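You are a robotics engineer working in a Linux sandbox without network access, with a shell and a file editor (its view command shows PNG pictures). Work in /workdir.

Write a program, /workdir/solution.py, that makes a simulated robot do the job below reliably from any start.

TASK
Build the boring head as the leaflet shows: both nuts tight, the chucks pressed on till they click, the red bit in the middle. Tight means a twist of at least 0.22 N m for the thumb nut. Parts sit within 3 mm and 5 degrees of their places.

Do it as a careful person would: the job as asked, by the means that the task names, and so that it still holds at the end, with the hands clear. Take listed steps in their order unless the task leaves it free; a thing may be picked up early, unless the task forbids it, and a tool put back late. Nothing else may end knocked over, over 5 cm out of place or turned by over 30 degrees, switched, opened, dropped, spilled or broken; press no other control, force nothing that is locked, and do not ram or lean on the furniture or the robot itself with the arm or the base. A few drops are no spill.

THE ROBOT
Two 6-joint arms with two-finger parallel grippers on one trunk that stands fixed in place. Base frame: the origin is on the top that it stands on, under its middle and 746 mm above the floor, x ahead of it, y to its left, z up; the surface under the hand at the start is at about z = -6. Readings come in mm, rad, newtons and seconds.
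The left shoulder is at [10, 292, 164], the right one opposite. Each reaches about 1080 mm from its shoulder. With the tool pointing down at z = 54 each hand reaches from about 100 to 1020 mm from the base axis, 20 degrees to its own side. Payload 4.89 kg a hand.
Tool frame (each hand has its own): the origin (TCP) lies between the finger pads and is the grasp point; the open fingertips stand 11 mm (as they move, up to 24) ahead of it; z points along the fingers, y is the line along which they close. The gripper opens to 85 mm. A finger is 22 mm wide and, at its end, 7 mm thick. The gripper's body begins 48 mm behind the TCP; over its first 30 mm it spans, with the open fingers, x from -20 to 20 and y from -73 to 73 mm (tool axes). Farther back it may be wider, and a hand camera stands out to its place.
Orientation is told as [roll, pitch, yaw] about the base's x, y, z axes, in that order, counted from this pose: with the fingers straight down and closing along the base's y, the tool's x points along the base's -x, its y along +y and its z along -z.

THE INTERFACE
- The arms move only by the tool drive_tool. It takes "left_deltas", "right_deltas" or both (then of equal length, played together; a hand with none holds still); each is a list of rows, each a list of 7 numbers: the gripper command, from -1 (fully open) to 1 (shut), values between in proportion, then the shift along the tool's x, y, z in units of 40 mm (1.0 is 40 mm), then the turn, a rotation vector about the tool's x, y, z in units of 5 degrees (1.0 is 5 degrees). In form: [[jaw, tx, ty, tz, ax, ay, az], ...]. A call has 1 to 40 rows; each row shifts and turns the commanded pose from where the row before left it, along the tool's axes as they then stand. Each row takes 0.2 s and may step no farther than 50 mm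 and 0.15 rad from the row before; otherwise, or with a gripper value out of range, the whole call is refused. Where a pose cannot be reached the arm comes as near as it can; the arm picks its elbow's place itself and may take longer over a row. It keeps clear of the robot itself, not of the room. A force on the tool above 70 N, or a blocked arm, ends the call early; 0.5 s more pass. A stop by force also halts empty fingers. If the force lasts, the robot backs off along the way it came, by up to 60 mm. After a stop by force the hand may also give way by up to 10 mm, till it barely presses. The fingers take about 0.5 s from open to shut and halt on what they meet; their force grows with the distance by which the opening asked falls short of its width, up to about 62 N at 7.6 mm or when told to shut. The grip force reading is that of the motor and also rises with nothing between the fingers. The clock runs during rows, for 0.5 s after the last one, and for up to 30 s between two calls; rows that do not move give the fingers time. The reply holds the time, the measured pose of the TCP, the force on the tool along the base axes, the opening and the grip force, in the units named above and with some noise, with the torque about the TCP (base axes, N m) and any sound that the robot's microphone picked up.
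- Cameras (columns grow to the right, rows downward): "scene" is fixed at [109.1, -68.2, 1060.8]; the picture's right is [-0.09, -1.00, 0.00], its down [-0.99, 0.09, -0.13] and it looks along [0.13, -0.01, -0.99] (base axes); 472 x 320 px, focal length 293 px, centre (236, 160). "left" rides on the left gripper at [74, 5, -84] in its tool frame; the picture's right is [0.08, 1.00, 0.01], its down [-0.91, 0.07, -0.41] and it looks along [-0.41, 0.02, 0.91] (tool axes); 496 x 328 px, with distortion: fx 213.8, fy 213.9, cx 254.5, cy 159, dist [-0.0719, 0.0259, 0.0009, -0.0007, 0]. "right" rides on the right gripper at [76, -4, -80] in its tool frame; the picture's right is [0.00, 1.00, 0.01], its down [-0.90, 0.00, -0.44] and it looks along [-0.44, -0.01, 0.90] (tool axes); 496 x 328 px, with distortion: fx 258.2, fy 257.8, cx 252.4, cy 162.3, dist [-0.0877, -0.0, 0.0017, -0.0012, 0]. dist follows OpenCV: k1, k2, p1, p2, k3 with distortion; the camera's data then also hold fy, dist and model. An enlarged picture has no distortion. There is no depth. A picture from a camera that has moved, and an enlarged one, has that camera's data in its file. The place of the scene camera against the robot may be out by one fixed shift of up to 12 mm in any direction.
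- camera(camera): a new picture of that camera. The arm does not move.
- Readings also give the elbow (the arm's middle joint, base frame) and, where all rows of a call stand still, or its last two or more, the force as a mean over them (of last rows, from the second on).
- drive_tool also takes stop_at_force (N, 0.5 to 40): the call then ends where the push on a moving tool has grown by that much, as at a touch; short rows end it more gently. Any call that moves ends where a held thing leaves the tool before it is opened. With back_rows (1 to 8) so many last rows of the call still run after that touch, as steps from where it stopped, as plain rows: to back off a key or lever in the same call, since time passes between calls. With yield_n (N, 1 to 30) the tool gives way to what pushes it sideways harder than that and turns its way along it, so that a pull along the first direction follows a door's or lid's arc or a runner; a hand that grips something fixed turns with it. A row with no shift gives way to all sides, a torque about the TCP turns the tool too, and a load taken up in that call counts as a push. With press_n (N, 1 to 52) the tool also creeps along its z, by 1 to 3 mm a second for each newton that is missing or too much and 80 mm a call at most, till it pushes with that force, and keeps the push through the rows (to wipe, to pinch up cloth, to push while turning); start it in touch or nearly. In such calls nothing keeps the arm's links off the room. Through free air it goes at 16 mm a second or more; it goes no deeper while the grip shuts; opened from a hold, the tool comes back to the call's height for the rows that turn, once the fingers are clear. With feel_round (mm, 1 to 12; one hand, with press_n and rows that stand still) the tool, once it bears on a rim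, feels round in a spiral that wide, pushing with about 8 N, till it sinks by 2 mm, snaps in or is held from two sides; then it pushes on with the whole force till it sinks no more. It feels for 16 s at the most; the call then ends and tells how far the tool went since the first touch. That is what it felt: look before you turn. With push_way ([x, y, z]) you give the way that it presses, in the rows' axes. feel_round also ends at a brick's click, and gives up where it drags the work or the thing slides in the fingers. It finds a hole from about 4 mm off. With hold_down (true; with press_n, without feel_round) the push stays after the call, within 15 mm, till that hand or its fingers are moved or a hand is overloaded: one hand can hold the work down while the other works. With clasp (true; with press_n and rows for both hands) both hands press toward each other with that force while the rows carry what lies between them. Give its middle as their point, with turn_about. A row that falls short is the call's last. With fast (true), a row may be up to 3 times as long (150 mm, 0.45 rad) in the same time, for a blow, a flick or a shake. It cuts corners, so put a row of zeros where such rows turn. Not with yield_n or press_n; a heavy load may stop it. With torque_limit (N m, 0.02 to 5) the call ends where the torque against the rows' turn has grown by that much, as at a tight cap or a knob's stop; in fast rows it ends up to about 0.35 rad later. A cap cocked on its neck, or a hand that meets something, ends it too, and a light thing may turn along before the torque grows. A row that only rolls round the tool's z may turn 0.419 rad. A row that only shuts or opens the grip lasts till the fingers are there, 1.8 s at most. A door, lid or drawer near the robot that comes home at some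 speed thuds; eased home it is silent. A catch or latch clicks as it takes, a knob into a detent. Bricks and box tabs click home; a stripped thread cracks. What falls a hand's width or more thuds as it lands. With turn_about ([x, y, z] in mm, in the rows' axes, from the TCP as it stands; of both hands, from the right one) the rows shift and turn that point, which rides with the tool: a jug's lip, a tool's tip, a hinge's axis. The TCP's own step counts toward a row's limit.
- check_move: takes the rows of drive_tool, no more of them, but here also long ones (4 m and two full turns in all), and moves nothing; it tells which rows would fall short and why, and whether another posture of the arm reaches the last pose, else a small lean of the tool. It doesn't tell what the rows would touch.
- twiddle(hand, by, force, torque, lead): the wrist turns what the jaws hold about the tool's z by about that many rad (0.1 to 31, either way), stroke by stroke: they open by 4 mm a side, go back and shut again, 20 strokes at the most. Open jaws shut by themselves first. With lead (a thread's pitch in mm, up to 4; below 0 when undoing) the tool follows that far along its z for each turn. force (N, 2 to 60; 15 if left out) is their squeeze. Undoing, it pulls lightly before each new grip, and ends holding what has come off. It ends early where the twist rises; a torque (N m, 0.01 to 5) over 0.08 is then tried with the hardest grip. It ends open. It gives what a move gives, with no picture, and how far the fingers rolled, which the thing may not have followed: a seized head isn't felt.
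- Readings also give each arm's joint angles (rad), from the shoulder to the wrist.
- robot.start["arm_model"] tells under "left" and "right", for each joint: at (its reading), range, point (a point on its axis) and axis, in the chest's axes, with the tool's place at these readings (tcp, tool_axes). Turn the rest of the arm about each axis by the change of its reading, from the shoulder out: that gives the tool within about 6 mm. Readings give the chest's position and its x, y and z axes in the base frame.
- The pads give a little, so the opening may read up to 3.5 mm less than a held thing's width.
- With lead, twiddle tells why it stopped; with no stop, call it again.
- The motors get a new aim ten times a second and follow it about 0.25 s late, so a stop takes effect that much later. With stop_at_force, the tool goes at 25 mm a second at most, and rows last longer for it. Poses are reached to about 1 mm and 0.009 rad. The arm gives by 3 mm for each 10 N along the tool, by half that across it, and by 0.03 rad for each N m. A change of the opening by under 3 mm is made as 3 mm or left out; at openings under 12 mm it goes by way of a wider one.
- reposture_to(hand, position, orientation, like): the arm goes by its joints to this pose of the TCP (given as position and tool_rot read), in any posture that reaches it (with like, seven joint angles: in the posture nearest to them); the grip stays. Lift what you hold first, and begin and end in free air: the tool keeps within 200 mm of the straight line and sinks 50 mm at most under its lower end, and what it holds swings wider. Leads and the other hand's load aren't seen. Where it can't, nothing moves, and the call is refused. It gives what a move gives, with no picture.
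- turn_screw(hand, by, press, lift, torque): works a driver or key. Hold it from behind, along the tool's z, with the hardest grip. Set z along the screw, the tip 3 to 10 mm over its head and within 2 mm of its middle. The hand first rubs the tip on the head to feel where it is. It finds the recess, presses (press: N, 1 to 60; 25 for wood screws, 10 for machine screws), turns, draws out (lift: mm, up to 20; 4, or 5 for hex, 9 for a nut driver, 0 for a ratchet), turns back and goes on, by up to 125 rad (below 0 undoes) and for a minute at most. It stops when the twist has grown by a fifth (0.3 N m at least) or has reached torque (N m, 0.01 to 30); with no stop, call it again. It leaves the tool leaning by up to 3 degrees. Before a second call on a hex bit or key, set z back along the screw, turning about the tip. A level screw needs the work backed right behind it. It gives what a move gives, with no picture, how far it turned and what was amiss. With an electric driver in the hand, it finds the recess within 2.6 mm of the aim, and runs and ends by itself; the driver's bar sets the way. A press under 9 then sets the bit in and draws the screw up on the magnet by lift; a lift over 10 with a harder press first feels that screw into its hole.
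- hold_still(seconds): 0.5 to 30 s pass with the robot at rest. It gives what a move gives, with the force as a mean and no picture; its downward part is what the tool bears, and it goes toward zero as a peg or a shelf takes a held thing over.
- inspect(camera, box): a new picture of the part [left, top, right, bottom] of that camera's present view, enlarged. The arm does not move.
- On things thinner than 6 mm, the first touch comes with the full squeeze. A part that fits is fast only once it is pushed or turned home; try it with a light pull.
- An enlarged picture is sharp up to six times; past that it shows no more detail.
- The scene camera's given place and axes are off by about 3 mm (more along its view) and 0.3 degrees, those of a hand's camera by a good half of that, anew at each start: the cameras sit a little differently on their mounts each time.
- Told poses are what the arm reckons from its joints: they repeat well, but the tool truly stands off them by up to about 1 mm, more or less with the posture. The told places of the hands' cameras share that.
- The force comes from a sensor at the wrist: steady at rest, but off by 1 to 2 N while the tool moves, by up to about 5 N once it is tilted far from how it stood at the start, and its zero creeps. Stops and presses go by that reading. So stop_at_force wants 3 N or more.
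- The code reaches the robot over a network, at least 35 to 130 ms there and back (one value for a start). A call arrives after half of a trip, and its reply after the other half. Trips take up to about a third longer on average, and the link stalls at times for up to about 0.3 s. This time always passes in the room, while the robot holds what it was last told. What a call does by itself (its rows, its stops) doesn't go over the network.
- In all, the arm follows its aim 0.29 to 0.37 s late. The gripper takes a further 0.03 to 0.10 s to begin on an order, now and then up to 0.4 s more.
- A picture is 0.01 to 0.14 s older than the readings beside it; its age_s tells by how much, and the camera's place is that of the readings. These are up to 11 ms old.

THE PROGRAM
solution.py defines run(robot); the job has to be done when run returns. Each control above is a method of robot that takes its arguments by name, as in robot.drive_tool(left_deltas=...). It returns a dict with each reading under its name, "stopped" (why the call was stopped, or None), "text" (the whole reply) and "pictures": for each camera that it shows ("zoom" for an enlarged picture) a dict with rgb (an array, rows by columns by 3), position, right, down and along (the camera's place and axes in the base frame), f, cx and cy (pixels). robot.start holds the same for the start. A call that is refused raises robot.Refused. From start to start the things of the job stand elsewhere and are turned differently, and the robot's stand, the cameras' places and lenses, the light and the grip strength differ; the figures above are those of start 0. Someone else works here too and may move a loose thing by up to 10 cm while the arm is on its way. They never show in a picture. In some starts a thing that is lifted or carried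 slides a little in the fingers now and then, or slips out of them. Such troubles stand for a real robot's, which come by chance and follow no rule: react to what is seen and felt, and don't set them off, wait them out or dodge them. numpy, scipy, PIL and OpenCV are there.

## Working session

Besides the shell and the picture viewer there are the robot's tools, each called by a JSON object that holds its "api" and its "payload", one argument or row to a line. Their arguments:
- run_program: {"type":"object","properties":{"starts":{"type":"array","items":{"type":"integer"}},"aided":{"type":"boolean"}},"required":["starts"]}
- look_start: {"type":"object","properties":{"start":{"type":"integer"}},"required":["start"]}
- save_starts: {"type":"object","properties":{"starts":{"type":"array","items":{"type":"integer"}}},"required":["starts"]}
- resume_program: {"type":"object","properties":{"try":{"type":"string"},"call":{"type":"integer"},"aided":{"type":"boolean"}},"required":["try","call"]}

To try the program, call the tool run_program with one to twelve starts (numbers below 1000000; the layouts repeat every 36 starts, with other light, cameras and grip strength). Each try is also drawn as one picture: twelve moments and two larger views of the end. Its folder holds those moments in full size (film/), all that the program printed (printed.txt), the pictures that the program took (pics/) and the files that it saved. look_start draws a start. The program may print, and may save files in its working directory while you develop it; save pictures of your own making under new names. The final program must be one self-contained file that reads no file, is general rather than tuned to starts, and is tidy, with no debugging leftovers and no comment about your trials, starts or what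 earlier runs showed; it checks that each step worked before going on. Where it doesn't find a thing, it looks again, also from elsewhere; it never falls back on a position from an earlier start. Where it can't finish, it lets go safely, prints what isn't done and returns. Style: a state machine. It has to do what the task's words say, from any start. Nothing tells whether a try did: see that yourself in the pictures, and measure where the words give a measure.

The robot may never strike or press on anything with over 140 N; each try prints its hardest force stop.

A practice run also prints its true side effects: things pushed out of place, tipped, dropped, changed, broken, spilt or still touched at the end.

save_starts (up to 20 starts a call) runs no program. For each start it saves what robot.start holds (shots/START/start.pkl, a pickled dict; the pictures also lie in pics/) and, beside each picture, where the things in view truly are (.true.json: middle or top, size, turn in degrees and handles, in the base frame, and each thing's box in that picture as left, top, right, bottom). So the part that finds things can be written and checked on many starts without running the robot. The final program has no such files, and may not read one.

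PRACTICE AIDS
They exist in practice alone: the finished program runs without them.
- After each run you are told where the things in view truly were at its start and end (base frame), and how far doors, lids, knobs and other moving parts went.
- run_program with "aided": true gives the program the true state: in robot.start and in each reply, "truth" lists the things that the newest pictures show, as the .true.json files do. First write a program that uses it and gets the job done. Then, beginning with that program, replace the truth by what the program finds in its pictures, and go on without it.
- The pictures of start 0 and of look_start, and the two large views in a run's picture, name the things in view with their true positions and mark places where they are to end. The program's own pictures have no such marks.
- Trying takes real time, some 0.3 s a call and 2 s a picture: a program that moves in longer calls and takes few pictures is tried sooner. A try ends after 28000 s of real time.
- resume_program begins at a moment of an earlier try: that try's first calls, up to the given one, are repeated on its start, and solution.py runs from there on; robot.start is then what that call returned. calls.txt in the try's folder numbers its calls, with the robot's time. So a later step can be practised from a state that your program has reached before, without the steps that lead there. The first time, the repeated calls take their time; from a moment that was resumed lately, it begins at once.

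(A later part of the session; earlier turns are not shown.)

{"api": "run_program", "payload": {
  "starts": [120,121,122,123,124,125,126,127,128,129,130,131],
  "aided": true
}}

```text
start 120: the program ran to its end; ended at 2609 s after 1394 calls; force stops 0; side effects: none; picture: runs/033_start120/film.png
truly, at the start (base frame, mm): ball bearing middle [537.0, 143.0, -1.0], turned -48.0 degrees; geared spindle middle [522.0, 205.0, 26.0], turned -2.0 degrees; ball bearing middle [236.0, 72.0, -1.0], turned -11.0 degrees; geared spindle middle [169.0, 145.0, 26.0], turned -4.0 degrees; ball bearing middle [519.0, -11.0, -1.0], turned 33.0 degrees; geared spindle middle [133.0, 30.0, 26.0], turned -130.0 degrees; gear cover middle [401.0, -264.0, 9.0], turned 103.0 degrees; quick chuck middle [458.0, -30.0, 3.0], turned 54.0 degrees; quick chuck middle [388.0, 4.0, 3.0], turned 168.0 degrees; quick chuck middle [117.0, -147.0, 3.0], turned 80.0 degrees; thumb nut middle [262.0, 369.0, 1.0], turned 116.0 degrees; thumb nut middle [164.0, -67.0, 1.0], turned -16.0 degrees; head leaflet middle [659.0, -42.0, 122.0], turned -101.0 degrees
truly, at the end (base frame, mm): ball bearing middle [286.0, -40.0, 25.0], turned -72.0 degrees; geared spindle middle [286.0, -40.0, 53.0], turned -69.0 degrees; ball bearing middle [302.0, 44.0, 25.0], turned 55.0 degrees; black dowel bit middle [285.0, -286.0, 35.0], turned -86.0 degrees; red dowel bit middle [349.0, -203.0, 30.0], turned -85.0 degrees; gear cover middle [294.0, 2.0, 41.0], turned 78.0 degrees; quick chuck middle [286.0, -40.0, 88.0], turned -87.0 degrees; quick chuck middle [294.0, 2.0, 88.0], turned -64.0 degrees; quick chuck middle [303.0, 44.0, 88.0], turned 103.0 degrees; thumb nut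 middle [313.0, 94.0, 70.0], turned -78.0 degrees; thumb nut middle [276.0, -91.0, 70.0], turned 61.0 degrees

start 121: the program ran to its end; ended at 2002 s after 961 calls; force stops 0; side effects: none; picture: runs/033_start121/film.png
truly, at the start (base frame, mm): ball bearing middle [245.0, -106.0, 2.0], turned 85.0 degrees; geared spindle middle [83.0, 170.0, 26.0], turned 151.0 degrees; ball bearing middle [174.0, 60.0, 2.0], turned 144.0 degrees; geared spindle middle [179.0, 165.0, 26.0], turned 125.0 degrees; ball bearing middle [408.0, -276.0, 2.0], turned 125.0 degrees; geared spindle middle [98.0, -7.0, 26.0], turned 149.0 degrees; black dowel bit middle [367.0, -366.0, 33.0], turned -89.0 degrees; red dowel bit middle [368.0, -404.0, 33.0], turned -89.0 degrees; black dowel bit middle [369.0, -442.0, 33.0], turned -89.0 degrees; gear cover middle [441.0, -71.0, 10.0], turned -89.0 degrees; thick washer middle [365.0, -276.0, 23.0], turned -89.0 degrees; thick washer middle [366.0, -319.0, 23.0], turned -89.0 degrees; quick chuck middle [231.0, -266.0, 6.0], turned -176.0 degrees; quick chuck middle [437.0, 148.0, 6.0], turned -167.0 degrees; quick chuck middle [136.0, -44.0, 6.0], turned 17.0 degrees; thumb nut middle [175.0, -249.0, 4.0], turned -68.0 degrees
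truly, at the end (base frame, mm): ball bearing middle [311.0, -88.0, 24.0], turned 117.0 degrees; ball bearing middle [311.0, -50.0, 24.0], turned 136.0 degrees; geared spindle middle [311.0, -88.0, 50.0], turned 159.0 degrees; ball bearing middle [312.0, -126.0, 24.0], turned 175.0 degrees; black dowel bit middle [313.0, -126.0, 116.0], turned -12.0 degrees; red dowel bit middle [312.0, -88.0, 116.0], turned -11.0 degrees; black dowel bit middle [311.0, -50.0, 116.0], turned -88.0 degrees; gear cover middle [312.0, -87.0, 39.0], turned -89.0 degrees; thick washer middle [313.0, -172.0, 55.0], turned -60.0 degrees; thick washer middle [310.0, -5.0, 55.0], turned 18.0 degrees; quick chuck middle [312.0, -88.0, 80.0], turned -97.0 degrees; quick chuck middle [311.0, -50.0, 80.0], turned 80.0 degrees; quick chuck middle [312.0, -126.0, 80.0], turned 136.0 degrees; thumb nut middle [309.0, -5.0, 64.0], turned -40.0 degrees; thumb nut middle [313.0, -171.0, 64.0], turned -35.0 degrees

start 122: the program ran to its end; ended at 3547 s after 1518 calls; force stops 0; side effects: none; picture: runs/033_start122/film.png
truly, at the start (base frame, mm): ball bearing middle [6.0, 266.0, 0.0], turned 11.0 degrees; geared spindle middle [340.0, 337.0, 21.0], turned -10.0 degrees; ball bearing middle [424.0, -88.0, 0.0], turned 105.0 degrees; geared spindle middle [185.0, 127.0, 26.0], turned 168.0 degrees; ball bearing middle [387.0, 241.0, 0.0], turned 137.0 degrees; geared spindle middle [4.0, 107.0, 26.0], turned -85.0 degrees; black dowel bit middle [402.0, -320.0, 33.0], turned -77.0 degrees; red dowel bit middle [384.0, -243.0, 33.0], turned -77.0 degrees; black dowel bit middle [393.0, -281.0, 33.0], turned -77.0 degrees; gear cover middle [374.0, 78.0, 9.0],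 turned -102.0 degrees; thick washer middle [371.0, -149.0, 23.0], turned -71.0 degrees; thick washer middle [373.0, -194.0, 23.0], turned -77.0 degrees; quick chuck middle [226.0, -122.0, 4.0], turned -174.0 degrees; quick chuck middle [99.0, -58.0, 4.0], turned -24.0 degrees; quick chuck middle [344.0, -254.0, 4.0], turned 97.0 degrees; thumb nut middle [479.0, -49.0, 2.0], turned -134.0 degrees
truly, at the end (base frame, mm): geared spindle middle [282.0, -19.0, 50.0], turned 45.0 degrees; ball bearing middle [273.0, 19.0, 24.0], turned 148.0 degrees; ball bearing middle [282.0, -19.0, 24.0], turned 65.0 degrees; black dowel bit middle [264.0, 58.0, 120.0], turned 26.0 degrees; red dowel bit middle [273.0, 20.0, 120.0], turned -79.0 degrees; black dowel bit middle [282.0, -19.0, 120.0], turned -65.0 degrees; gear cover middle [273.0, 19.0, 39.0], turned -77.0 degrees; thick washer middle [292.0, -66.0, 56.0], turned -56.0 degrees; thick washer middle [253.0, 105.0, 56.0], turned -34.0 degrees; quick chuck middle [282.0, -19.0, 83.0], turned -144.0 degrees; quick chuck middle [264.0, 58.0, 83.0], turned -9.0 degrees; quick chuck middle [273.0, 19.0, 83.0], turned 96.0 degrees; thumb nut middle [253.0, 104.0, 66.0], turned 50.0 degrees; thumb nut middle [292.0, -66.0, 66.0], turned 46.0 degrees

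start 123: the program ran to its end; ended at 1704 s after 1038 calls; force stops 0; side effects: none; picture: runs/033_start123/film.png
truly, at the start (base frame, mm): ball bearing middle [218.0, 2.0, 5.0], turned -173.0 degrees; geared spindle middle [392.0, 26.0, 30.0], turned -3.0 degrees; ball bearing middle [120.0, -118.0, 5.0], turned -126.0 degrees; geared spindle middle [135.0, 38.0, 30.0], turned -116.0 degrees; ball bearing middle [195.0, 93.0, 5.0], turned 94.0 degrees; geared spindle middle [202.0, 252.0, 30.0], turned 155.0 degrees; red dowel bit middle [339.0, -425.0, 37.0], turned -90.0 degrees; gear cover middle [444.0, -166.0, 13.0], turned 102.0 degrees; thick washer middle [334.0, -253.0, 27.0], turned -87.0 degrees; thick washer middle [340.0, -310.0, 24.0], turned -85.0 degrees; quick chuck middle [479.0, 245.0, 9.0], turned -18.0 degrees; quick chuck middle [103.0, -257.0, 9.0], turned -6.0 degrees; thumb nut middle [182.0, -268.0, 7.0], turned 69.0 degrees; thumb nut middle [361.0, -161.0, 7.0], turned 106.0 degrees; head leaflet middle [635.0, -150.0, 128.0], turned -82.0 degrees
truly, at the end (base frame, mm): geared spindle middle [289.0, -27.0, 54.0], turned -14.0 degrees; geared spindle middle [288.0, -67.0, 54.0], turned -114.0 degrees; geared spindle middle [289.0, -106.0, 54.0], turned 176.0 degrees; black dowel bit middle [339.0, -347.0, 37.0], turned -90.0 degrees; red dowel bit middle [339.0, -425.0, 37.0], turned -90.0 degrees; black dowel bit middle [339.0, -386.0, 37.0], turned -90.0 degrees; gear cover middle [376.0, -84.0, 22.0], turned 80.0 degrees; thick washer middle [334.0, -253.0, 27.0], turned -87.0 degrees; thick washer middle [340.0, -310.0, 24.0], turned -85.0 degrees; quick chuck middle [479.0, 245.0, 9.0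], turned -18.0 degrees; quick chuck middle [103.0, -257.0, 9.0], turned -6.0 degrees; quick chuck middle [182.0, -424.0, 9.0], turned 115.0 degrees; thumb nut middle [182.0, -268.0, 7.0], turned 69.0 degrees; thumb nut middle [385.0, -169.0, 7.0], turned 149.0 degrees

start 124: the program ran to its end; ended at 2619 s after 1257 calls; force stops 0; side effects: none; picture: runs/033_start124/film.png
truly, at the start (base frame, mm): ball bearing middle [453.0, 260.0, -2.0], turned -123.0 degrees; geared spindle middle [294.0, 412.0, 23.0], turned -110.0 degrees; ball bearing middle [129.0, 309.0, -2.0], turned -16.0 degrees; geared spindle middle [267.0, 216.0, 23.0], turned 67.0 degrees; ball bearing middle [190.0, 136.0, -2.0], turned -122.0 degrees; geared spindle middle [96.0, -36.0, 23.0], turned -66.0 degrees; black dowel bit middle [265.0, -326.0, 31.0], turned -100.0 degrees; gear cover middle [359.0, -20.0, 7.0], turned 89.0 degrees; thick washer middle [289.0, -194.0, 21.0], turned -100.0 degrees; thick washer middle [279.0, -251.0, 17.0], turned -97.0 degrees; quick chuck middle [361.0, -228.0, 2.0], turned -110.0 degrees; quick chuck middle [418.0, 146.0, 2.0], turned -98.0 degrees; thumb nut middle [99.0, -200.0, 0.0], turned 54.0 degrees; thumb nut middle [174.0, -123.0, 0.0], turned 76.0 degrees; head leaflet middle [586.0, -70.0, 130.0], turned -96.0 degrees
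truly, at the end (base frame, mm): ball bearing middle [272.0, -2.0, 22.0], turned -165.0 degrees; black dowel bit middle [465.0, -225.0, -3.0], turned 174.0 degrees; red dowel bit middle [273.0, -2.0, 119.0], turned -96.0 degrees; black dowel bit middle [265.0, -42.0, 118.0], turned -49.0 degrees; gear cover middle [272.0, -2.0, 37.0], turned 80.0 degrees; thick washer middle [288.0, 84.0, 54.0], turned -92.0 degrees; quick chuck middle [273.0, -2.0, 81.0], turned 7.0 degrees; quick chuck middle [265.0, -42.0, 81.0], turned -166.0 degrees; quick chuck middle [279.0, 37.0, 81.0], turned 143.0 degrees; thumb nut middle [288.0, 84.0, 64.0], turned 66.0 degrees; thumb nut middle [257.0, -89.0, 64.0], turned 50.0 degrees; head leaflet middle [586.0, -70.0, 130.0], turned -96.0 degrees

start 125: the program ran to its end; ended at 2305 s after 1036 calls; force stops 0; side effects: none; picture: runs/033_start125/film.png
truly, at the start (base frame, mm): ball bearing middle [428.0, 297.0, -1.0], turned -108.0 degrees; geared spindle middle [152.0, 139.0, 26.0], turned -119.0 degrees; ball bearing middle [94.0, 241.0, -1.0], turned 170.0 degrees; geared spindle middle [210.0, -32.0, 26.0], turned -171.0 degrees; ball bearing middle [141.0, -153.0, -1.0], turned -106.0 degrees; geared spindle middle [311.0, -243.0, 34.0], turned 174.0 degrees; black dowel bit middle [313.0, -396.0, 33.0], turned -94.0 degrees; red dowel bit middle [308.0, -479.0, 33.0], turned -94.0 degrees; black dowel bit middle [310.0, -438.0, 33.0], turned -94.0 degrees; gear cover middle [383.0, -109.0, 8.0], turned -95.0 degrees; thick washer middle [319.0, -297.0, 23.0], turned -94.0 degrees; thick washer middle [321.0, -343.0, 23.0], turned -99.0 degrees; quick chuck middle [462.0, -159.0, 3.0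], turned -46.0 degrees; quick chuck middle [212.0, -127.0, 3.0], turned -125.0 degrees; quick chuck middle [371.0, -366.0, 3.0], turned -72.0 degrees; thumb nut middle [420.0, -282.0, 1.0], turned 11.0 degrees
truly, at the end (base frame, mm): ball bearing middle [284.0, -72.0, 24.0], turned 163.0 degrees; red dowel bit middle [282.0, -113.0, 125.0], turned -83.0 degrees; black dowel bit middle [284.0, -72.0, 125.0], turned -3.0 degrees; gear cover middle [281.0, -113.0, 40.0], turned -93.0 degrees; quick chuck middle [279.0, -155.0, 85.0], turned -55.0 degrees; quick chuck middle [282.0, -113.0, 85.0], turned 19.0 degrees; quick chuck middle [284.0, -72.0, 85.0], turned -4.0 degrees; thumb nut middle [287.0, -22.0, 68.0], turned -35.0 degrees; thumb nut middle [275.0, -205.0, 68.0], turned 113.0 degrees

start 126: the program ran to its end; ended at 1189 s after 775 calls; force stops 0; side effects: none; picture: runs/033_start126/film.png
truly, at the start (base frame, mm): ball bearing middle [461.0, 96.0, 0.0], turned -21.0 degrees; geared spindle middle [461.0, 96.0, 27.0], turned 114.0 degrees; ball bearing middle [220.0, 78.0, 0.0], turned 101.0 degrees; geared spindle middle [462.0, 7.0, 26.0], turned 40.0 degrees; ball bearing middle [471.0, 203.0, 0.0], turned 66.0 degrees; geared spindle middle [239.0, 182.0, 26.0], turned 154.0 degrees; red dowel bit middle [231.0, -358.0, 34.0], turned -104.0 degrees; gear cover middle [369.0, -53.0, 9.0], turned -108.0 degrees; thick washer middle [275.0, -184.0, 23.0], turned -104.0 degrees; thick washer middle [264.0, -228.0, 23.0], turned -104.0 degrees; quick chuck middle [444.0, -131.0, 4.0], turned -176.0 degrees; quick chuck middle [459.0, -71.0, 4.0], turned 93.0 degrees; quick chuck middle [76.0, -146.0,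 4.0], turned -120.0 degrees; thumb nut middle [185.0, 335.0, 2.0], turned -151.0 degrees; thumb nut middle [416.0, -208.0, 2.0], turned 107.0 degrees; head leaflet middle [613.0, -5.0, 118.0], turned -104.0 degrees
truly, at the end (base frame, mm): ball bearing middle [461.0, 96.0, 0.0], turned -21.0 degrees; geared spindle middle [461.0, 96.0, 27.0], turned 114.0 degrees; ball bearing middle [271.0, 6.0, 24.0], turned 55.0 degrees; geared spindle middle [462.0, 7.0, 26.0], turned 40.0 degrees; ball bearing middle [262.0, -35.0, 24.0], turned -8.0 degrees; geared spindle middle [284.0, 49.0, 50.0], turned 153.0 degrees; red dowel bit middle [231.0, -358.0, 34.0], turned -104.0 degrees; gear cover middle [369.0, -53.0, 9.0], turned -108.0 degrees; thick washer middle [275.0, -184.0, 23.0], turned -104.0 degrees; thick washer middle [264.0, -228.0, 23.0], turned -104.0 degrees; quick chuck middle [444.0, -131.0, 4.0], turned -176.0 degrees; quick chuck middle [459.0, -71.0, 4.0], turned 93.0 degrees; quick chuck middle [76.0, -146.0, 4.0], turned -120.0 degrees; thumb nut middle [416.0, -208.0, 2.0], turned 107.0 degrees; head leaflet middle [613.0, -5.0, 118.0], turned -104.0 degrees

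start 127: the program ran to its end; ended at 1713 s after 812 calls; force stops 1, the hardest at 96 N; side effects: none; picture: runs/033_start127/film.png
truly, at the start (base frame, mm): ball bearing middle [341.0, 299.0, -2.0], turned -142.0 degrees; geared spindle middle [132.0, -72.0, 23.0], turned 3.0 degrees; ball bearing middle [155.0, -336.0, -2.0], turned 96.0 degrees; geared spindle middle [343.0, -158.0, 23.0], turned -110.0 degrees; ball bearing middle [456.0, 149.0, -2.0], turned 121.0 degrees; geared spindle middle [128.0, -261.0, 23.0], turned 99.0 degrees; black dowel bit middle [302.0, -444.0, 30.0], turned -94.0 degrees; red dowel bit middle [299.0, -483.0, 30.0], turned -94.0 degrees; black dowel bit middle [296.0, -522.0, 30.0], turned -94.0 degrees; gear cover middle [439.0, -92.0, 7.0], turned 92.0 degrees; thick washer middle [302.0, -352.0, 21.0], turned -101.0 degrees; thick washer middle [305.0, -396.0, 21.0], turned -94.0 degrees; quick chuck middle [191.0, -129.0, 2.0], turned 97.0 degrees; quick chuck middle [70.0, -84.0, 2.0], turned 160.0 degrees; quick chuck middle [103.0, -576.0, 2.0], turned -87.0 degrees; thumb nut middle [215.0, -357.0, 0.0], turned 135.0 degrees
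truly, at the end (base frame, mm): ball bearing middle [274.0, -123.0, 22.0], turned -147.0 degrees; geared spindle middle [274.0, -123.0, 47.0], turned -78.0 degrees; ball bearing middle [271.0, -162.0, 22.0], turned 86.0 degrees; black dowel bit middle [268.0, -201.0, 116.0], turned -83.0 degrees; red dowel bit middle [271.0, -162.0, 116.0], turned -80.0 degrees; black dowel bit middle [274.0, -123.0, 116.0], turned 66.0 degrees; gear cover middle [271.0, -162.0, 36.0], turned 86.0 degrees; thick washer middle [265.0, -248.0, 53.0], turned -86.0 degrees; thick washer middle [277.0, -77.0, 53.0], turned -151.0 degrees; quick chuck middle [268.0, -201.0, 79.0], turned -57.0 degrees; quick chuck middle [271.0, -162.0, 79.0], turned -161.0 degrees; quick chuck middle [274.0, -123.0, 79.0], turned -41.0 degrees; thumb nut middle [277.0, -76.0, 63.0], turned -34.0 degrees; thumb nut middle [265.0, -248.0, 63.0], turned 80.0 degrees

start 128: the program ran to its end; ended at 1719 s after 803 calls; force stops 0; side effects: none; picture: runs/033_start128/film.png
truly, at the start (base frame, mm): ball bearing middle [381.0, 426.0, -3.0], turned -7.0 degrees; geared spindle middle [69.0, 181.0, 23.0], turned -165.0 degrees; ball bearing middle [466.0, -221.0, -3.0], turned 121.0 degrees; geared spindle middle [189.0, 56.0, 23.0], turned -28.0 degrees; ball bearing middle [379.0, -13.0, -3.0], turned 164.0 degrees; geared spindle middle [469.0, 308.0, 23.0], turned -126.0 degrees; black dowel bit middle [371.0, -330.0, 30.0], turned -89.0 degrees; red dowel bit middle [371.0, -289.0, 30.0], turned -89.0 degrees; black dowel bit middle [372.0, -370.0, 30.0], turned -89.0 degrees; gear cover middle [482.0, 135.0, 6.0], turned 94.0 degrees; thick washer middle [373.0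, -192.0, 20.0], turned -85.0 degrees; thick washer middle [370.0, -239.0, 20.0], turned -89.0 degrees; quick chuck middle [393.0, -66.0, 1.0], turned -61.0 degrees; quick chuck middle [227.0, -11.0, 1.0], turned -176.0 degrees; quick chuck middle [217.0, -67.0, 1.0], turned -60.0 degrees; thumb nut middle [119.0, -107.0, -1.0], turned 167.0 degrees
truly, at the end (base frame, mm): ball bearing middle [317.0, -51.0, 21.0], turned 179.0 degrees; ball bearing middle [316.0, 31.0, 21.0], turned -179.0 degrees; ball bearing middle [317.0, -10.0, 21.0], turned 150.0 degrees; geared spindle middle [317.0, -51.0, 48.0], turned -145.0 degrees; black dowel bit middle [317.0, -51.0, 119.0], turned 2.0 degrees; red dowel bit middle [317.0, -10.0, 119.0], turned -13.0 degrees; black dowel bit middle [316.0, 31.0, 119.0], turned 1.0 degrees; gear cover middle [317.0, -11.0, 37.0], turned 91.0 degrees; thick washer middle [318.0, -99.0, 54.0], turned -83.0 degrees; quick chuck middle [316.0, -10.0, 81.0], turned 61.0 degrees; quick chuck middle [317.0, -51.0, 81.0], turned -60.0 degrees; quick chuck middle [316.0, 30.0, 81.0], turned 173.0 degrees; thumb nut middle [315.0, 79.0, 64.0], turned -26.0 degrees; thumb nut middle [318.0, -99.0, 64.0], turned -27.0 degrees

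start 129: the program ran to its end; ended at 1889 s after 1406 calls; force stops 0; side effects: none; picture: runs/033_start129/film.png
truly, at the start (base frame, mm): ball bearing middle [231.0, -138.0, -2.0], turned 127.0 degrees; geared spindle middle [460.0, 156.0, 22.0], turned -154.0 degrees; ball bearing middle [473.0, -65.0, -2.0], turned -143.0 degrees; geared spindle middle [180.0, 342.0, 22.0], turned -179.0 degrees; ball bearing middle [470.0, 7.0, -2.0], turned -66.0 degrees; geared spindle middle [175.0, 239.0, 22.0], turned 99.0 degrees; black dowel bit middle [323.0, -307.0, 29.0], turned -92.0 degrees; gear cover middle [395.0, 100.0, 7.0], turned 91.0 degrees; thick washer middle [328.0, -145.0, 20.0], turned -92.0 degrees; thick washer middle [328.0, -203.0, 13.0], turned -92.0 degrees; quick chuck middle [182.0, 84.0, 2.0], turned -113.0 degrees; quick chuck middle [478.0, 301.0, 2.0], turned -103.0 degrees; quick chuck middle [228.0, -32.0, 2.0], turned -93.0 degrees; thumb nut middle [267.0, 285.0, 0.0], turned -17.0 degrees; thumb nut middle [58.0, 110.0, 0.0], turned -1.0 degrees; head leaflet middle [640.0, -9.0, 131.0], turned -95.0 degrees
truly, at the end (base frame, mm): ball bearing middle [283.0, 48.0, 21.0], turned -6.0 degrees; geared spindle middle [460.0, 156.0, 22.0], turned -154.0 degrees; ball bearing middle [473.0, -65.0, -2.0], turned -143.0 degrees; ball bearing middle [282.0, 11.0, 21.0], turned -41.0 degrees; black dowel bit middle [323.0, -307.0, 29.0], turned -92.0 degrees; red dowel bit middle [325.0, -233.0, 29.0], turned -92.0 degrees; black dowel bit middle [324.0, -270.0, 29.0], turned -92.0 degrees; gear cover middle [395.0, 100.0, 7.0], turned 91.0 degrees; thick washer middle [328.0, -145.0, 20.0], turned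 -92.0 degrees; thick washer middle [328.0, -203.0, 13.0], turned -92.0 degrees; quick chuck middle [182.0, 84.0, 2.0], turned -113.0 degrees; quick chuck middle [478.0, 301.0, 2.0], turned -103.0 degrees; quick chuck middle [228.0, -32.0, 2.0], turned -93.0 degrees; thumb nut middle [267.0, 285.0, 0.0], turned -17.0 degrees; thumb nut middle [58.0, 110.0, 0.0], turned -1.0 degrees

start 130: the program ran to its end; ended at 2148 s after 999 calls; force stops 0; side effects: none; picture: runs/033_start130/film.png
truly, at the start (base frame, mm): ball bearing middle [110.0, -130.0, 4.0], turned 52.0 degrees; geared spindle middle [446.0, 135.0, 14.0], turned -68.0 degrees; ball bearing middle [451.0, 18.0, 4.0], turned 43.0 degrees; geared spindle middle [471.0, 320.0, 29.0], turned -131.0 degrees; geared spindle middle [459.0, -48.0, 29.0], turned -89.0 degrees; black dowel bit middle [271.0, -353.0, 37.0], turned -98.0 degrees; red dowel bit middle [260.0, -431.0, 37.0], turned -98.0 degrees; black dowel bit middle [266.0, -392.0, 37.0], turned -98.0 degrees; gear cover middle [366.0, -68.0, 13.0], turned 80.0 degrees; thick washer middle [284.0, -260.0, 27.0], turned -93.0 degrees; thick washer middle [278.0, -304.0, 27.0], turned -98.0 degrees; quick chuck middle [408.0, -198.0, 8.0], turned 171.0 degrees; quick chuck middle [233.0, -234.0, 8.0], turned -146.0 degrees; thumb nut middle [367.0, -243.0, 6.0], turned -107.0 degrees; thumb nut middle [130.0, 110.0, 6.0], turned -68.0 degrees; head leaflet middle [595.0, -173.0, 130.0], turned -99.0 degrees
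truly, at the end (base frame, mm): geared spindle middle [262.0, -69.0, 54.0], turned 125.0 degrees; ball bearing middle [256.0, -108.0, 28.0], turned 21.0 degrees; geared spindle middle [257.0, -108.0, 54.0], turned 119.0 degrees; geared spindle middle [268.0, -30.0, 54.0], turned -109.0 degrees; red dowel bit middle [262.0, -69.0, 123.0], turned -16.0 degrees; black dowel bit middle [268.0, -30.0, 123.0], turned -90.0 degrees; gear cover middle [263.0, -69.0, 42.0], turned 82.0 degrees; quick chuck middle [257.0, -108.0, 86.0], turned -45.0 degrees; quick chuck middle [262.0, -69.0, 86.0], turned 93.0 degrees; quick chuck middle [268.0, -30.0, 86.0], turned 114.0 degrees; thumb nut middle [275.0, 17.0, 69.0], turned -144.0 degrees; thumb nut middle [250.0, -155.0, 69.0], turned -108.0 degrees

start 131: the program ran to its end; ended at 1964 s after 918 calls; force stops 0; side effects: none; picture: runs/033_start131/film.png
truly, at the start (base frame, mm): geared spindle middle [214.0, 380.0, 24.0], turned -147.0 degrees; ball bearing middle [208.0, 192.0, -2.0], turned -100.0 degrees; geared spindle middle [72.0, 193.0, 24.0], turned 127.0 degrees; ball bearing middle [131.0, 64.0, -2.0], turned -16.0 degrees; geared spindle middle [359.0, -27.0, 24.0], turned 89.0 degrees; gear cover middle [453.0, 8.0, 7.0], turned 90.0 degrees; thick washer middle [336.0, -174.0, 22.0], turned -92.0 degrees; thick washer middle [334.0, -236.0, 15.0], turned -94.0 degrees; quick chuck middle [363.0, 95.0, 2.0], turned -74.0 degrees; quick chuck middle [496.0, 199.0, 2.0], turned 111.0 degrees; quick chuck middle [181.0, -151.0, 2.0], turned 88.0 degrees; thumb nut middle [190.0, -42.0, 0.0], turned -137.0 degrees; thumb nut middle [182.0, -274.0, 0.0], turned -64.0 degrees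; head leaflet middle [649.0, -35.0, 123.0], turned -95.0 degrees
truly, at the end (base frame, mm): black dowel bit middle [291.0, -32.0, 123.0], turned -19.0 degrees; red dowel bit middle [292.0, 10.0, 123.0], turned -3.0 degrees; black dowel bit middle [293.0, 51.0, 123.0], turned -68.0 degrees; gear cover middle [291.0, 10.0, 38.0], turned 88.0 degrees; quick chuck middle [291.0, -31.0, 84.0], turned 65.0 degrees; quick chuck middle [293.0, 51.0, 84.0], turned -60.0 degrees; quick chuck middle [292.0, 10.0, 84.0], turned -69.0 degrees; thumb nut middle [289.0, -81.0, 66.0], turned 100.0 degrees; thumb nut middle [295.0, 101.0, 66.0], turned -66.0 degrees
```

```bash
cd /workdir; ls; wc -l src/*.py; cat runs/033_start126/printed.txt | cut -c1-220 | head -150
```

```text
exp
out
pics
runs
shots
solution.py
src
src_019
src_020
src_022
src_023
src_025
src_027
src_028
src_029
src_032
src_033
start0
tools
    17 src/00_head.py
   257 src/10_geometry.py
    90 src/20_models.py
    77 src/22_tables.py
    81 src/25_robot.py
   253 src/30_vision.py
   240 src/35_scene.py
   136 src/40_arm.py
   335 src/50_planning.py
   431 src/60_job.py
    69 src/90_dev.py
  1986 total
0s #2 >SURVEY l 
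31s #44 >CALIBRATE l 
   fit calibrate housing 0.85 [270.9   6.   35.7] t0 y76 moved [-1.6 -1.1 -1. ]
  #69 dr stop_4 p[276.2  26.3  47.5] F[0 0 1] o0.0 TOUCH 
   touch -1.71
   mount [-1.   0.9  1.7  0.8  5.   4.5] offset [0. 0. 0.] s 1.0252 [270.9   6.   -7.1]
94s #71 >CALIBRATE l 
   fit calibrate housing 0.82 [271.3   5.9  36.9] t0 y76 moved [ 0.4 -0.2  3. ]
  #95 dr stop_4 p[276.7  25.8  48.2] F[0 0 1] o0.0 TOUCH 
   touch -2.28
   fit calibrate leaflet 0.69 [593.6  -2.1 114.6] t60 y166 moved [-0.9 -3.1  0.5]
   fit calibrate board 0.82 [384.8 255.4   3. ] t0 y76 moved [-1.6 -0.9 -0.2]
   fit calibrate board 0.76 [ 252.7 -267.9    2.5] t0 y76 moved [-0.8 -2.8 -0.7]
   fit calibrate cover 0.81 [368.  -52.4   8.2] t0 y72 moved [-1.5 -1.5 -0.1]
   found housing 1.00 [270.9   6.   34. ] t0 y76; leaflet 0.69 [593.6  -2.1 114.6] t60 y166; board 0.82 [384.8 255.4   3. ] t0 y76; cover 0.81 [368.  -52.4   8.2] t0 y72; rack 1.00 [ 252.7 -267.9    6.1] t0 y76; black bi
   mount [-2.  -0.7  2.4  3.4  4.3 -1.8] offset [-0.4  0.2 -0.7] s 1.0252 [270.9   6.   -7.1]
131s #97 >SEARCH r 
   found bearing 0.86 [470.  203.   -1.1] t0 y-0 LACKS ['bearing']
164s #103 >SEARCH r 
   found  LACKS ['bearing']
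168s #109 >SEARCH r 
   found black bit 0.67 [ 250.  -279.5   32.8] t0 y0; black bit 0.65 [ 240.1 -319.6   32.8] t0 y0 LACKS ['bearing']
172s #115 >SEARCH r 
   found  LACKS ['bearing']
175s #121 >SEARCH r 
   found  LACKS ['bearing']
180s #127 >SEARCH r 
   found  LACKS ['bearing']
182s #133 >SEARCH r 
   found black bit 0.71 [ 240.2 -319.2   32.8] t0 y0; black bit 0.70 [ 250.2 -279.1   32.8] t0 y0; red bit 0.65 [ 230.4 -359.2   32.8] t0 y-0 LACKS ['bearing']
186s #139 >SEARCH r 
196s #141 >SEARCH l 
   found  LACKS ['bearing']
206s #149 >SEARCH l 
   found  LACKS ['bearing']
210s #155 >SEARCH l 
   found  LACKS ['bearing']
224s #163 >SEARCH r 
   found  LACKS ['bearing']
231s #169 >SEARCH r 
   found  LACKS ['bearing']
236s #175 >SEARCH r 
   found  LACKS ['bearing']
248s #183 >SEARCH l 
257s #185 >SEARCH r 
   found  LACKS ['bearing']
263s #191 >SEARCH r 
   found  LACKS ['bearing']
274s #199 >SEARCH l 
   found  LACKS ['bearing']
280s #205 >SEARCH l 
   found  LACKS ['bearing']
291s #213 >SEARCH r 
   found  LACKS ['bearing']
303s #219 >SEARCH r 
   found  LACKS ['bearing']
317s #227 >SEARCH l 
325s #229 >SEARCH l 
328s #231 >SEARCH l 
330s #233 >SEARCH l 
   found  LACKS ['bearing']
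339s #239 >SEARCH r 
   found  LACKS ['bearing']
355s #247 >EXAMINE l bearing
   plans 16 0.5s 1.6 (26, 5, 0, 0) o41 True
   plans 16 0.5s 1.8 (26, 5, 0, 0) o41 True
   confirm bearing 0.87 [470.9 202.8  -0.9] t0 y0 moved [ 0.9 -0.2  0.2] TRUE[0.1 0.2 0.9] t0
364s #253 >APPROACH l bearing
   plans 16 0.5s 1.2 (26, 5, 0, 0) o41 True
   confirm bearing 0.87 [470.9 202.8  -0.9] t0 y0 moved [0.1 0.  0. ] TRUE[0.1 0.2 0.9] t0
   plans 16 0.5s 1.2 (26, 5, 0, 0) o41 True
   PLAN 1 (26, 5, 0, 0) o41 lean0 skew0
370s #258 >PICK l bearing
  #259 dr stop_5 p[470.7 202.7  21.9] F[0 0 0] o40.8  
377s #263 >INSERT l bearing
  #267 dr stop_7 p[261.  -34.3  51.1] F[ 1 -1  0] o26.5 TOUCH 
  #268 dr press22 p[261.2 -34.   47.6] F[ 0  1 22] o26.5  
   foot-home bearing [ 0.5 -0.5  1. ]
390s #270 >FASTEN l bearing
  #274 dr stop_4 p[260.8 -34.2  55. ] F[0 0 2] o0.0 TOUCH 
  #276 dr press52 p[260.8 -34.4  53.6] F[ 2 -1 51] o0.0  
   touch -0.05
402s #278 >CHECK l bearing
   fit check bearing 0.80 [261. -34.  24.] t0 y-74 moved [ 0.2 -0.3  0.3]
The bearing at -41 mm is seated.
   checked TRUE[ 1.2 -1.3  0.3] t0
404s #281 >EXAMINE l bearing
   plans 11 0.3s 1.6 (26, 5, 0, 0) o41 True
   plans 12 0.3s 1.6 (26, 5, 0, 0) o41 True
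   confirm bearing 0.83 [219.6  78.2  -0.9] t0 y-0 moved [ 0.4 -0.  -0.9] TRUE[ 0.4 -0.2  0.9] t0
410s #287 >APPROACH l bearing
   plans 11 0.3s 1.7 (26, 5, 0, 0) o41 True
   confirm bearing 0.86 [219.6  78.2  -0.9] t0 y-0 moved [-0.  0.  0.] TRUE[ 0.4 -0.2  0.9] t0
   plans 11 0.3s 1.3 (26, 5, 0, 0) o41 True
   PLAN 1 (26, 5, 0, 0) o41 lean0 skew0
416s #292 >PICK l bearing
  #293 dr stop_5 p[219.8  77.9  20.5] F[0 0 1] o40.8  
424s #297 >INSERT l bearing
  #301 dr stop_7 p[271.5   5.4  47.8] F[0 1 2] o26.5 TOUCH 
  #302 dr press22 p[271.6   5.5  47.6] F[ 0 -1 21] o26.5  
   foot-home bearing [ 0.6 -0.5  2.5]
436s #304 >FASTEN l bearing
  #308 dr stop_4 p[271.3   6.7  53.7] F[0 0 1] o0.0 TOUCH 
  #310 dr press52 p[271.5   6.3  53.6] F[-1  1 53] o0.0  
   touch -0.05
448s #312 >CHECK l bearing
   fit check bearing 0.80 [271.    6.1  22.8] t0 y-44 moved [ 0.1  0.1 -0.9]
The bearing at +0 mm is seated.
   checked TRUE[ 0.1 -0.   0.3] t0
450s #315 >SEARCH l bearing
450s #315 >PEER l spindle
   fit find_bearing_on spindle 0.68 [238.8 182.5  25.3] t0 y7 moved [0.8 0.2 0.1]
   fit find_bearing_on bearing's wall 0.46 [238.3 182.8  -1.1] t0 y7 moved [-0.5  0.4 -0.2]
458s #323 >EXAMINE l spindle in its bearing
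   plans 16 0.4s 1.3 (10, 30, 0, 0) o24 True
   plans 16 0.4s 1.7 (10, 30, 0, 0) o24 True
   confirm spindle in its bearing 0.78 [238.5 182.3  25.2] t0 y8 moved [0.5 0.  0.1] 
465s #329 >APPROACH l spindle in its bearing
   plans 16 0.5s 1.2 (10, 30, 0, 0) o24 True
   confirm spindle in its bearing 0.77 [238.5 182.2  25.2] t0 y8 moved [ 0.  -0.1  0. ] 
   plans 16 0.5s 1.1 (10, 30, 0, 0) o24 True
   PLAN 1 (10, 30, 0, 0) o24 lean0 skew0
472s #334 >PICK l spindle in its bearing
  #335 dr stop_5 p[239.2 181.4  47.8] F[0 1 1] o24.8  
  #337 dr  p[238.2 182.4 102.6] F[0 0 0] o0.0 the held thing left the tool 
PICK: the spindle in its bearing has slipped from the fingers
478s #337 >RECOVER l spindle in its bearing
481s #340 >EXAMINE l spindle in its bearing
   plans 16 0.5s 1.3 (10, 30, 0, 0) o24 True
   plans 16 0.4s 1.7 (10, 30, 0, 0) o24 True
   confirm spindle in its bearing 0.74 [238.  184.8  25.2] t0 y13 moved [ 0.1  2.5 -0.1] 
500s #348 >APPROACH r spindle in its bearing
   plans 16 0.4s 1.1 (10, 30, 0, 0) o24 True
   confirm spindle in its bearing 0.74 [238.  184.8  25.2] t0 y13 moved [-0.   0.1  0. ] 
   plans 16 0.5s 1.1 (10, 30, 0, 0) o24 True
   PLAN 1 (10, 30, 0, 0) o24 lean0 skew0
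507s #353 >PICK r spindle in its bearing
  #354 dr stop_5 p[238.9 184.9  47.9] F[0 0 0] o24.5  
514s #358 >INSERT r spindle in its bearing
  #362 dr stop_7 p[282.   46.   72.4] F[ 0 -1  5] o10.0  
   foot-home spindle in its bearing [ 0.2  0.4 -0.8]
524s #364 >FASTEN r spindle in its bearing
  #368 dr stop_4 p[281.9  45.7  65.7] F[0 0 1] o23.5 TOUCH 
  #370 dr press52 p[283.   47.8  66.2] F[-1  2 52] o10.0  
   touch -0.67
540s #372 >CHECK r spindle in its bearing
   fit check spindle in its bearing 0.73 [281.6  48.4  52.5] t0 y9 moved [0.6 2.6 2.1]
   fit check spindle in its bearing 0.77 [282.7  48.5  49.5] t0 y9 moved [ 1.1  0.1 -3. ]
CHECK: the spindle in its bearing is not seen in its place
547s #381 >RECOVER r spindle in its bearing
```

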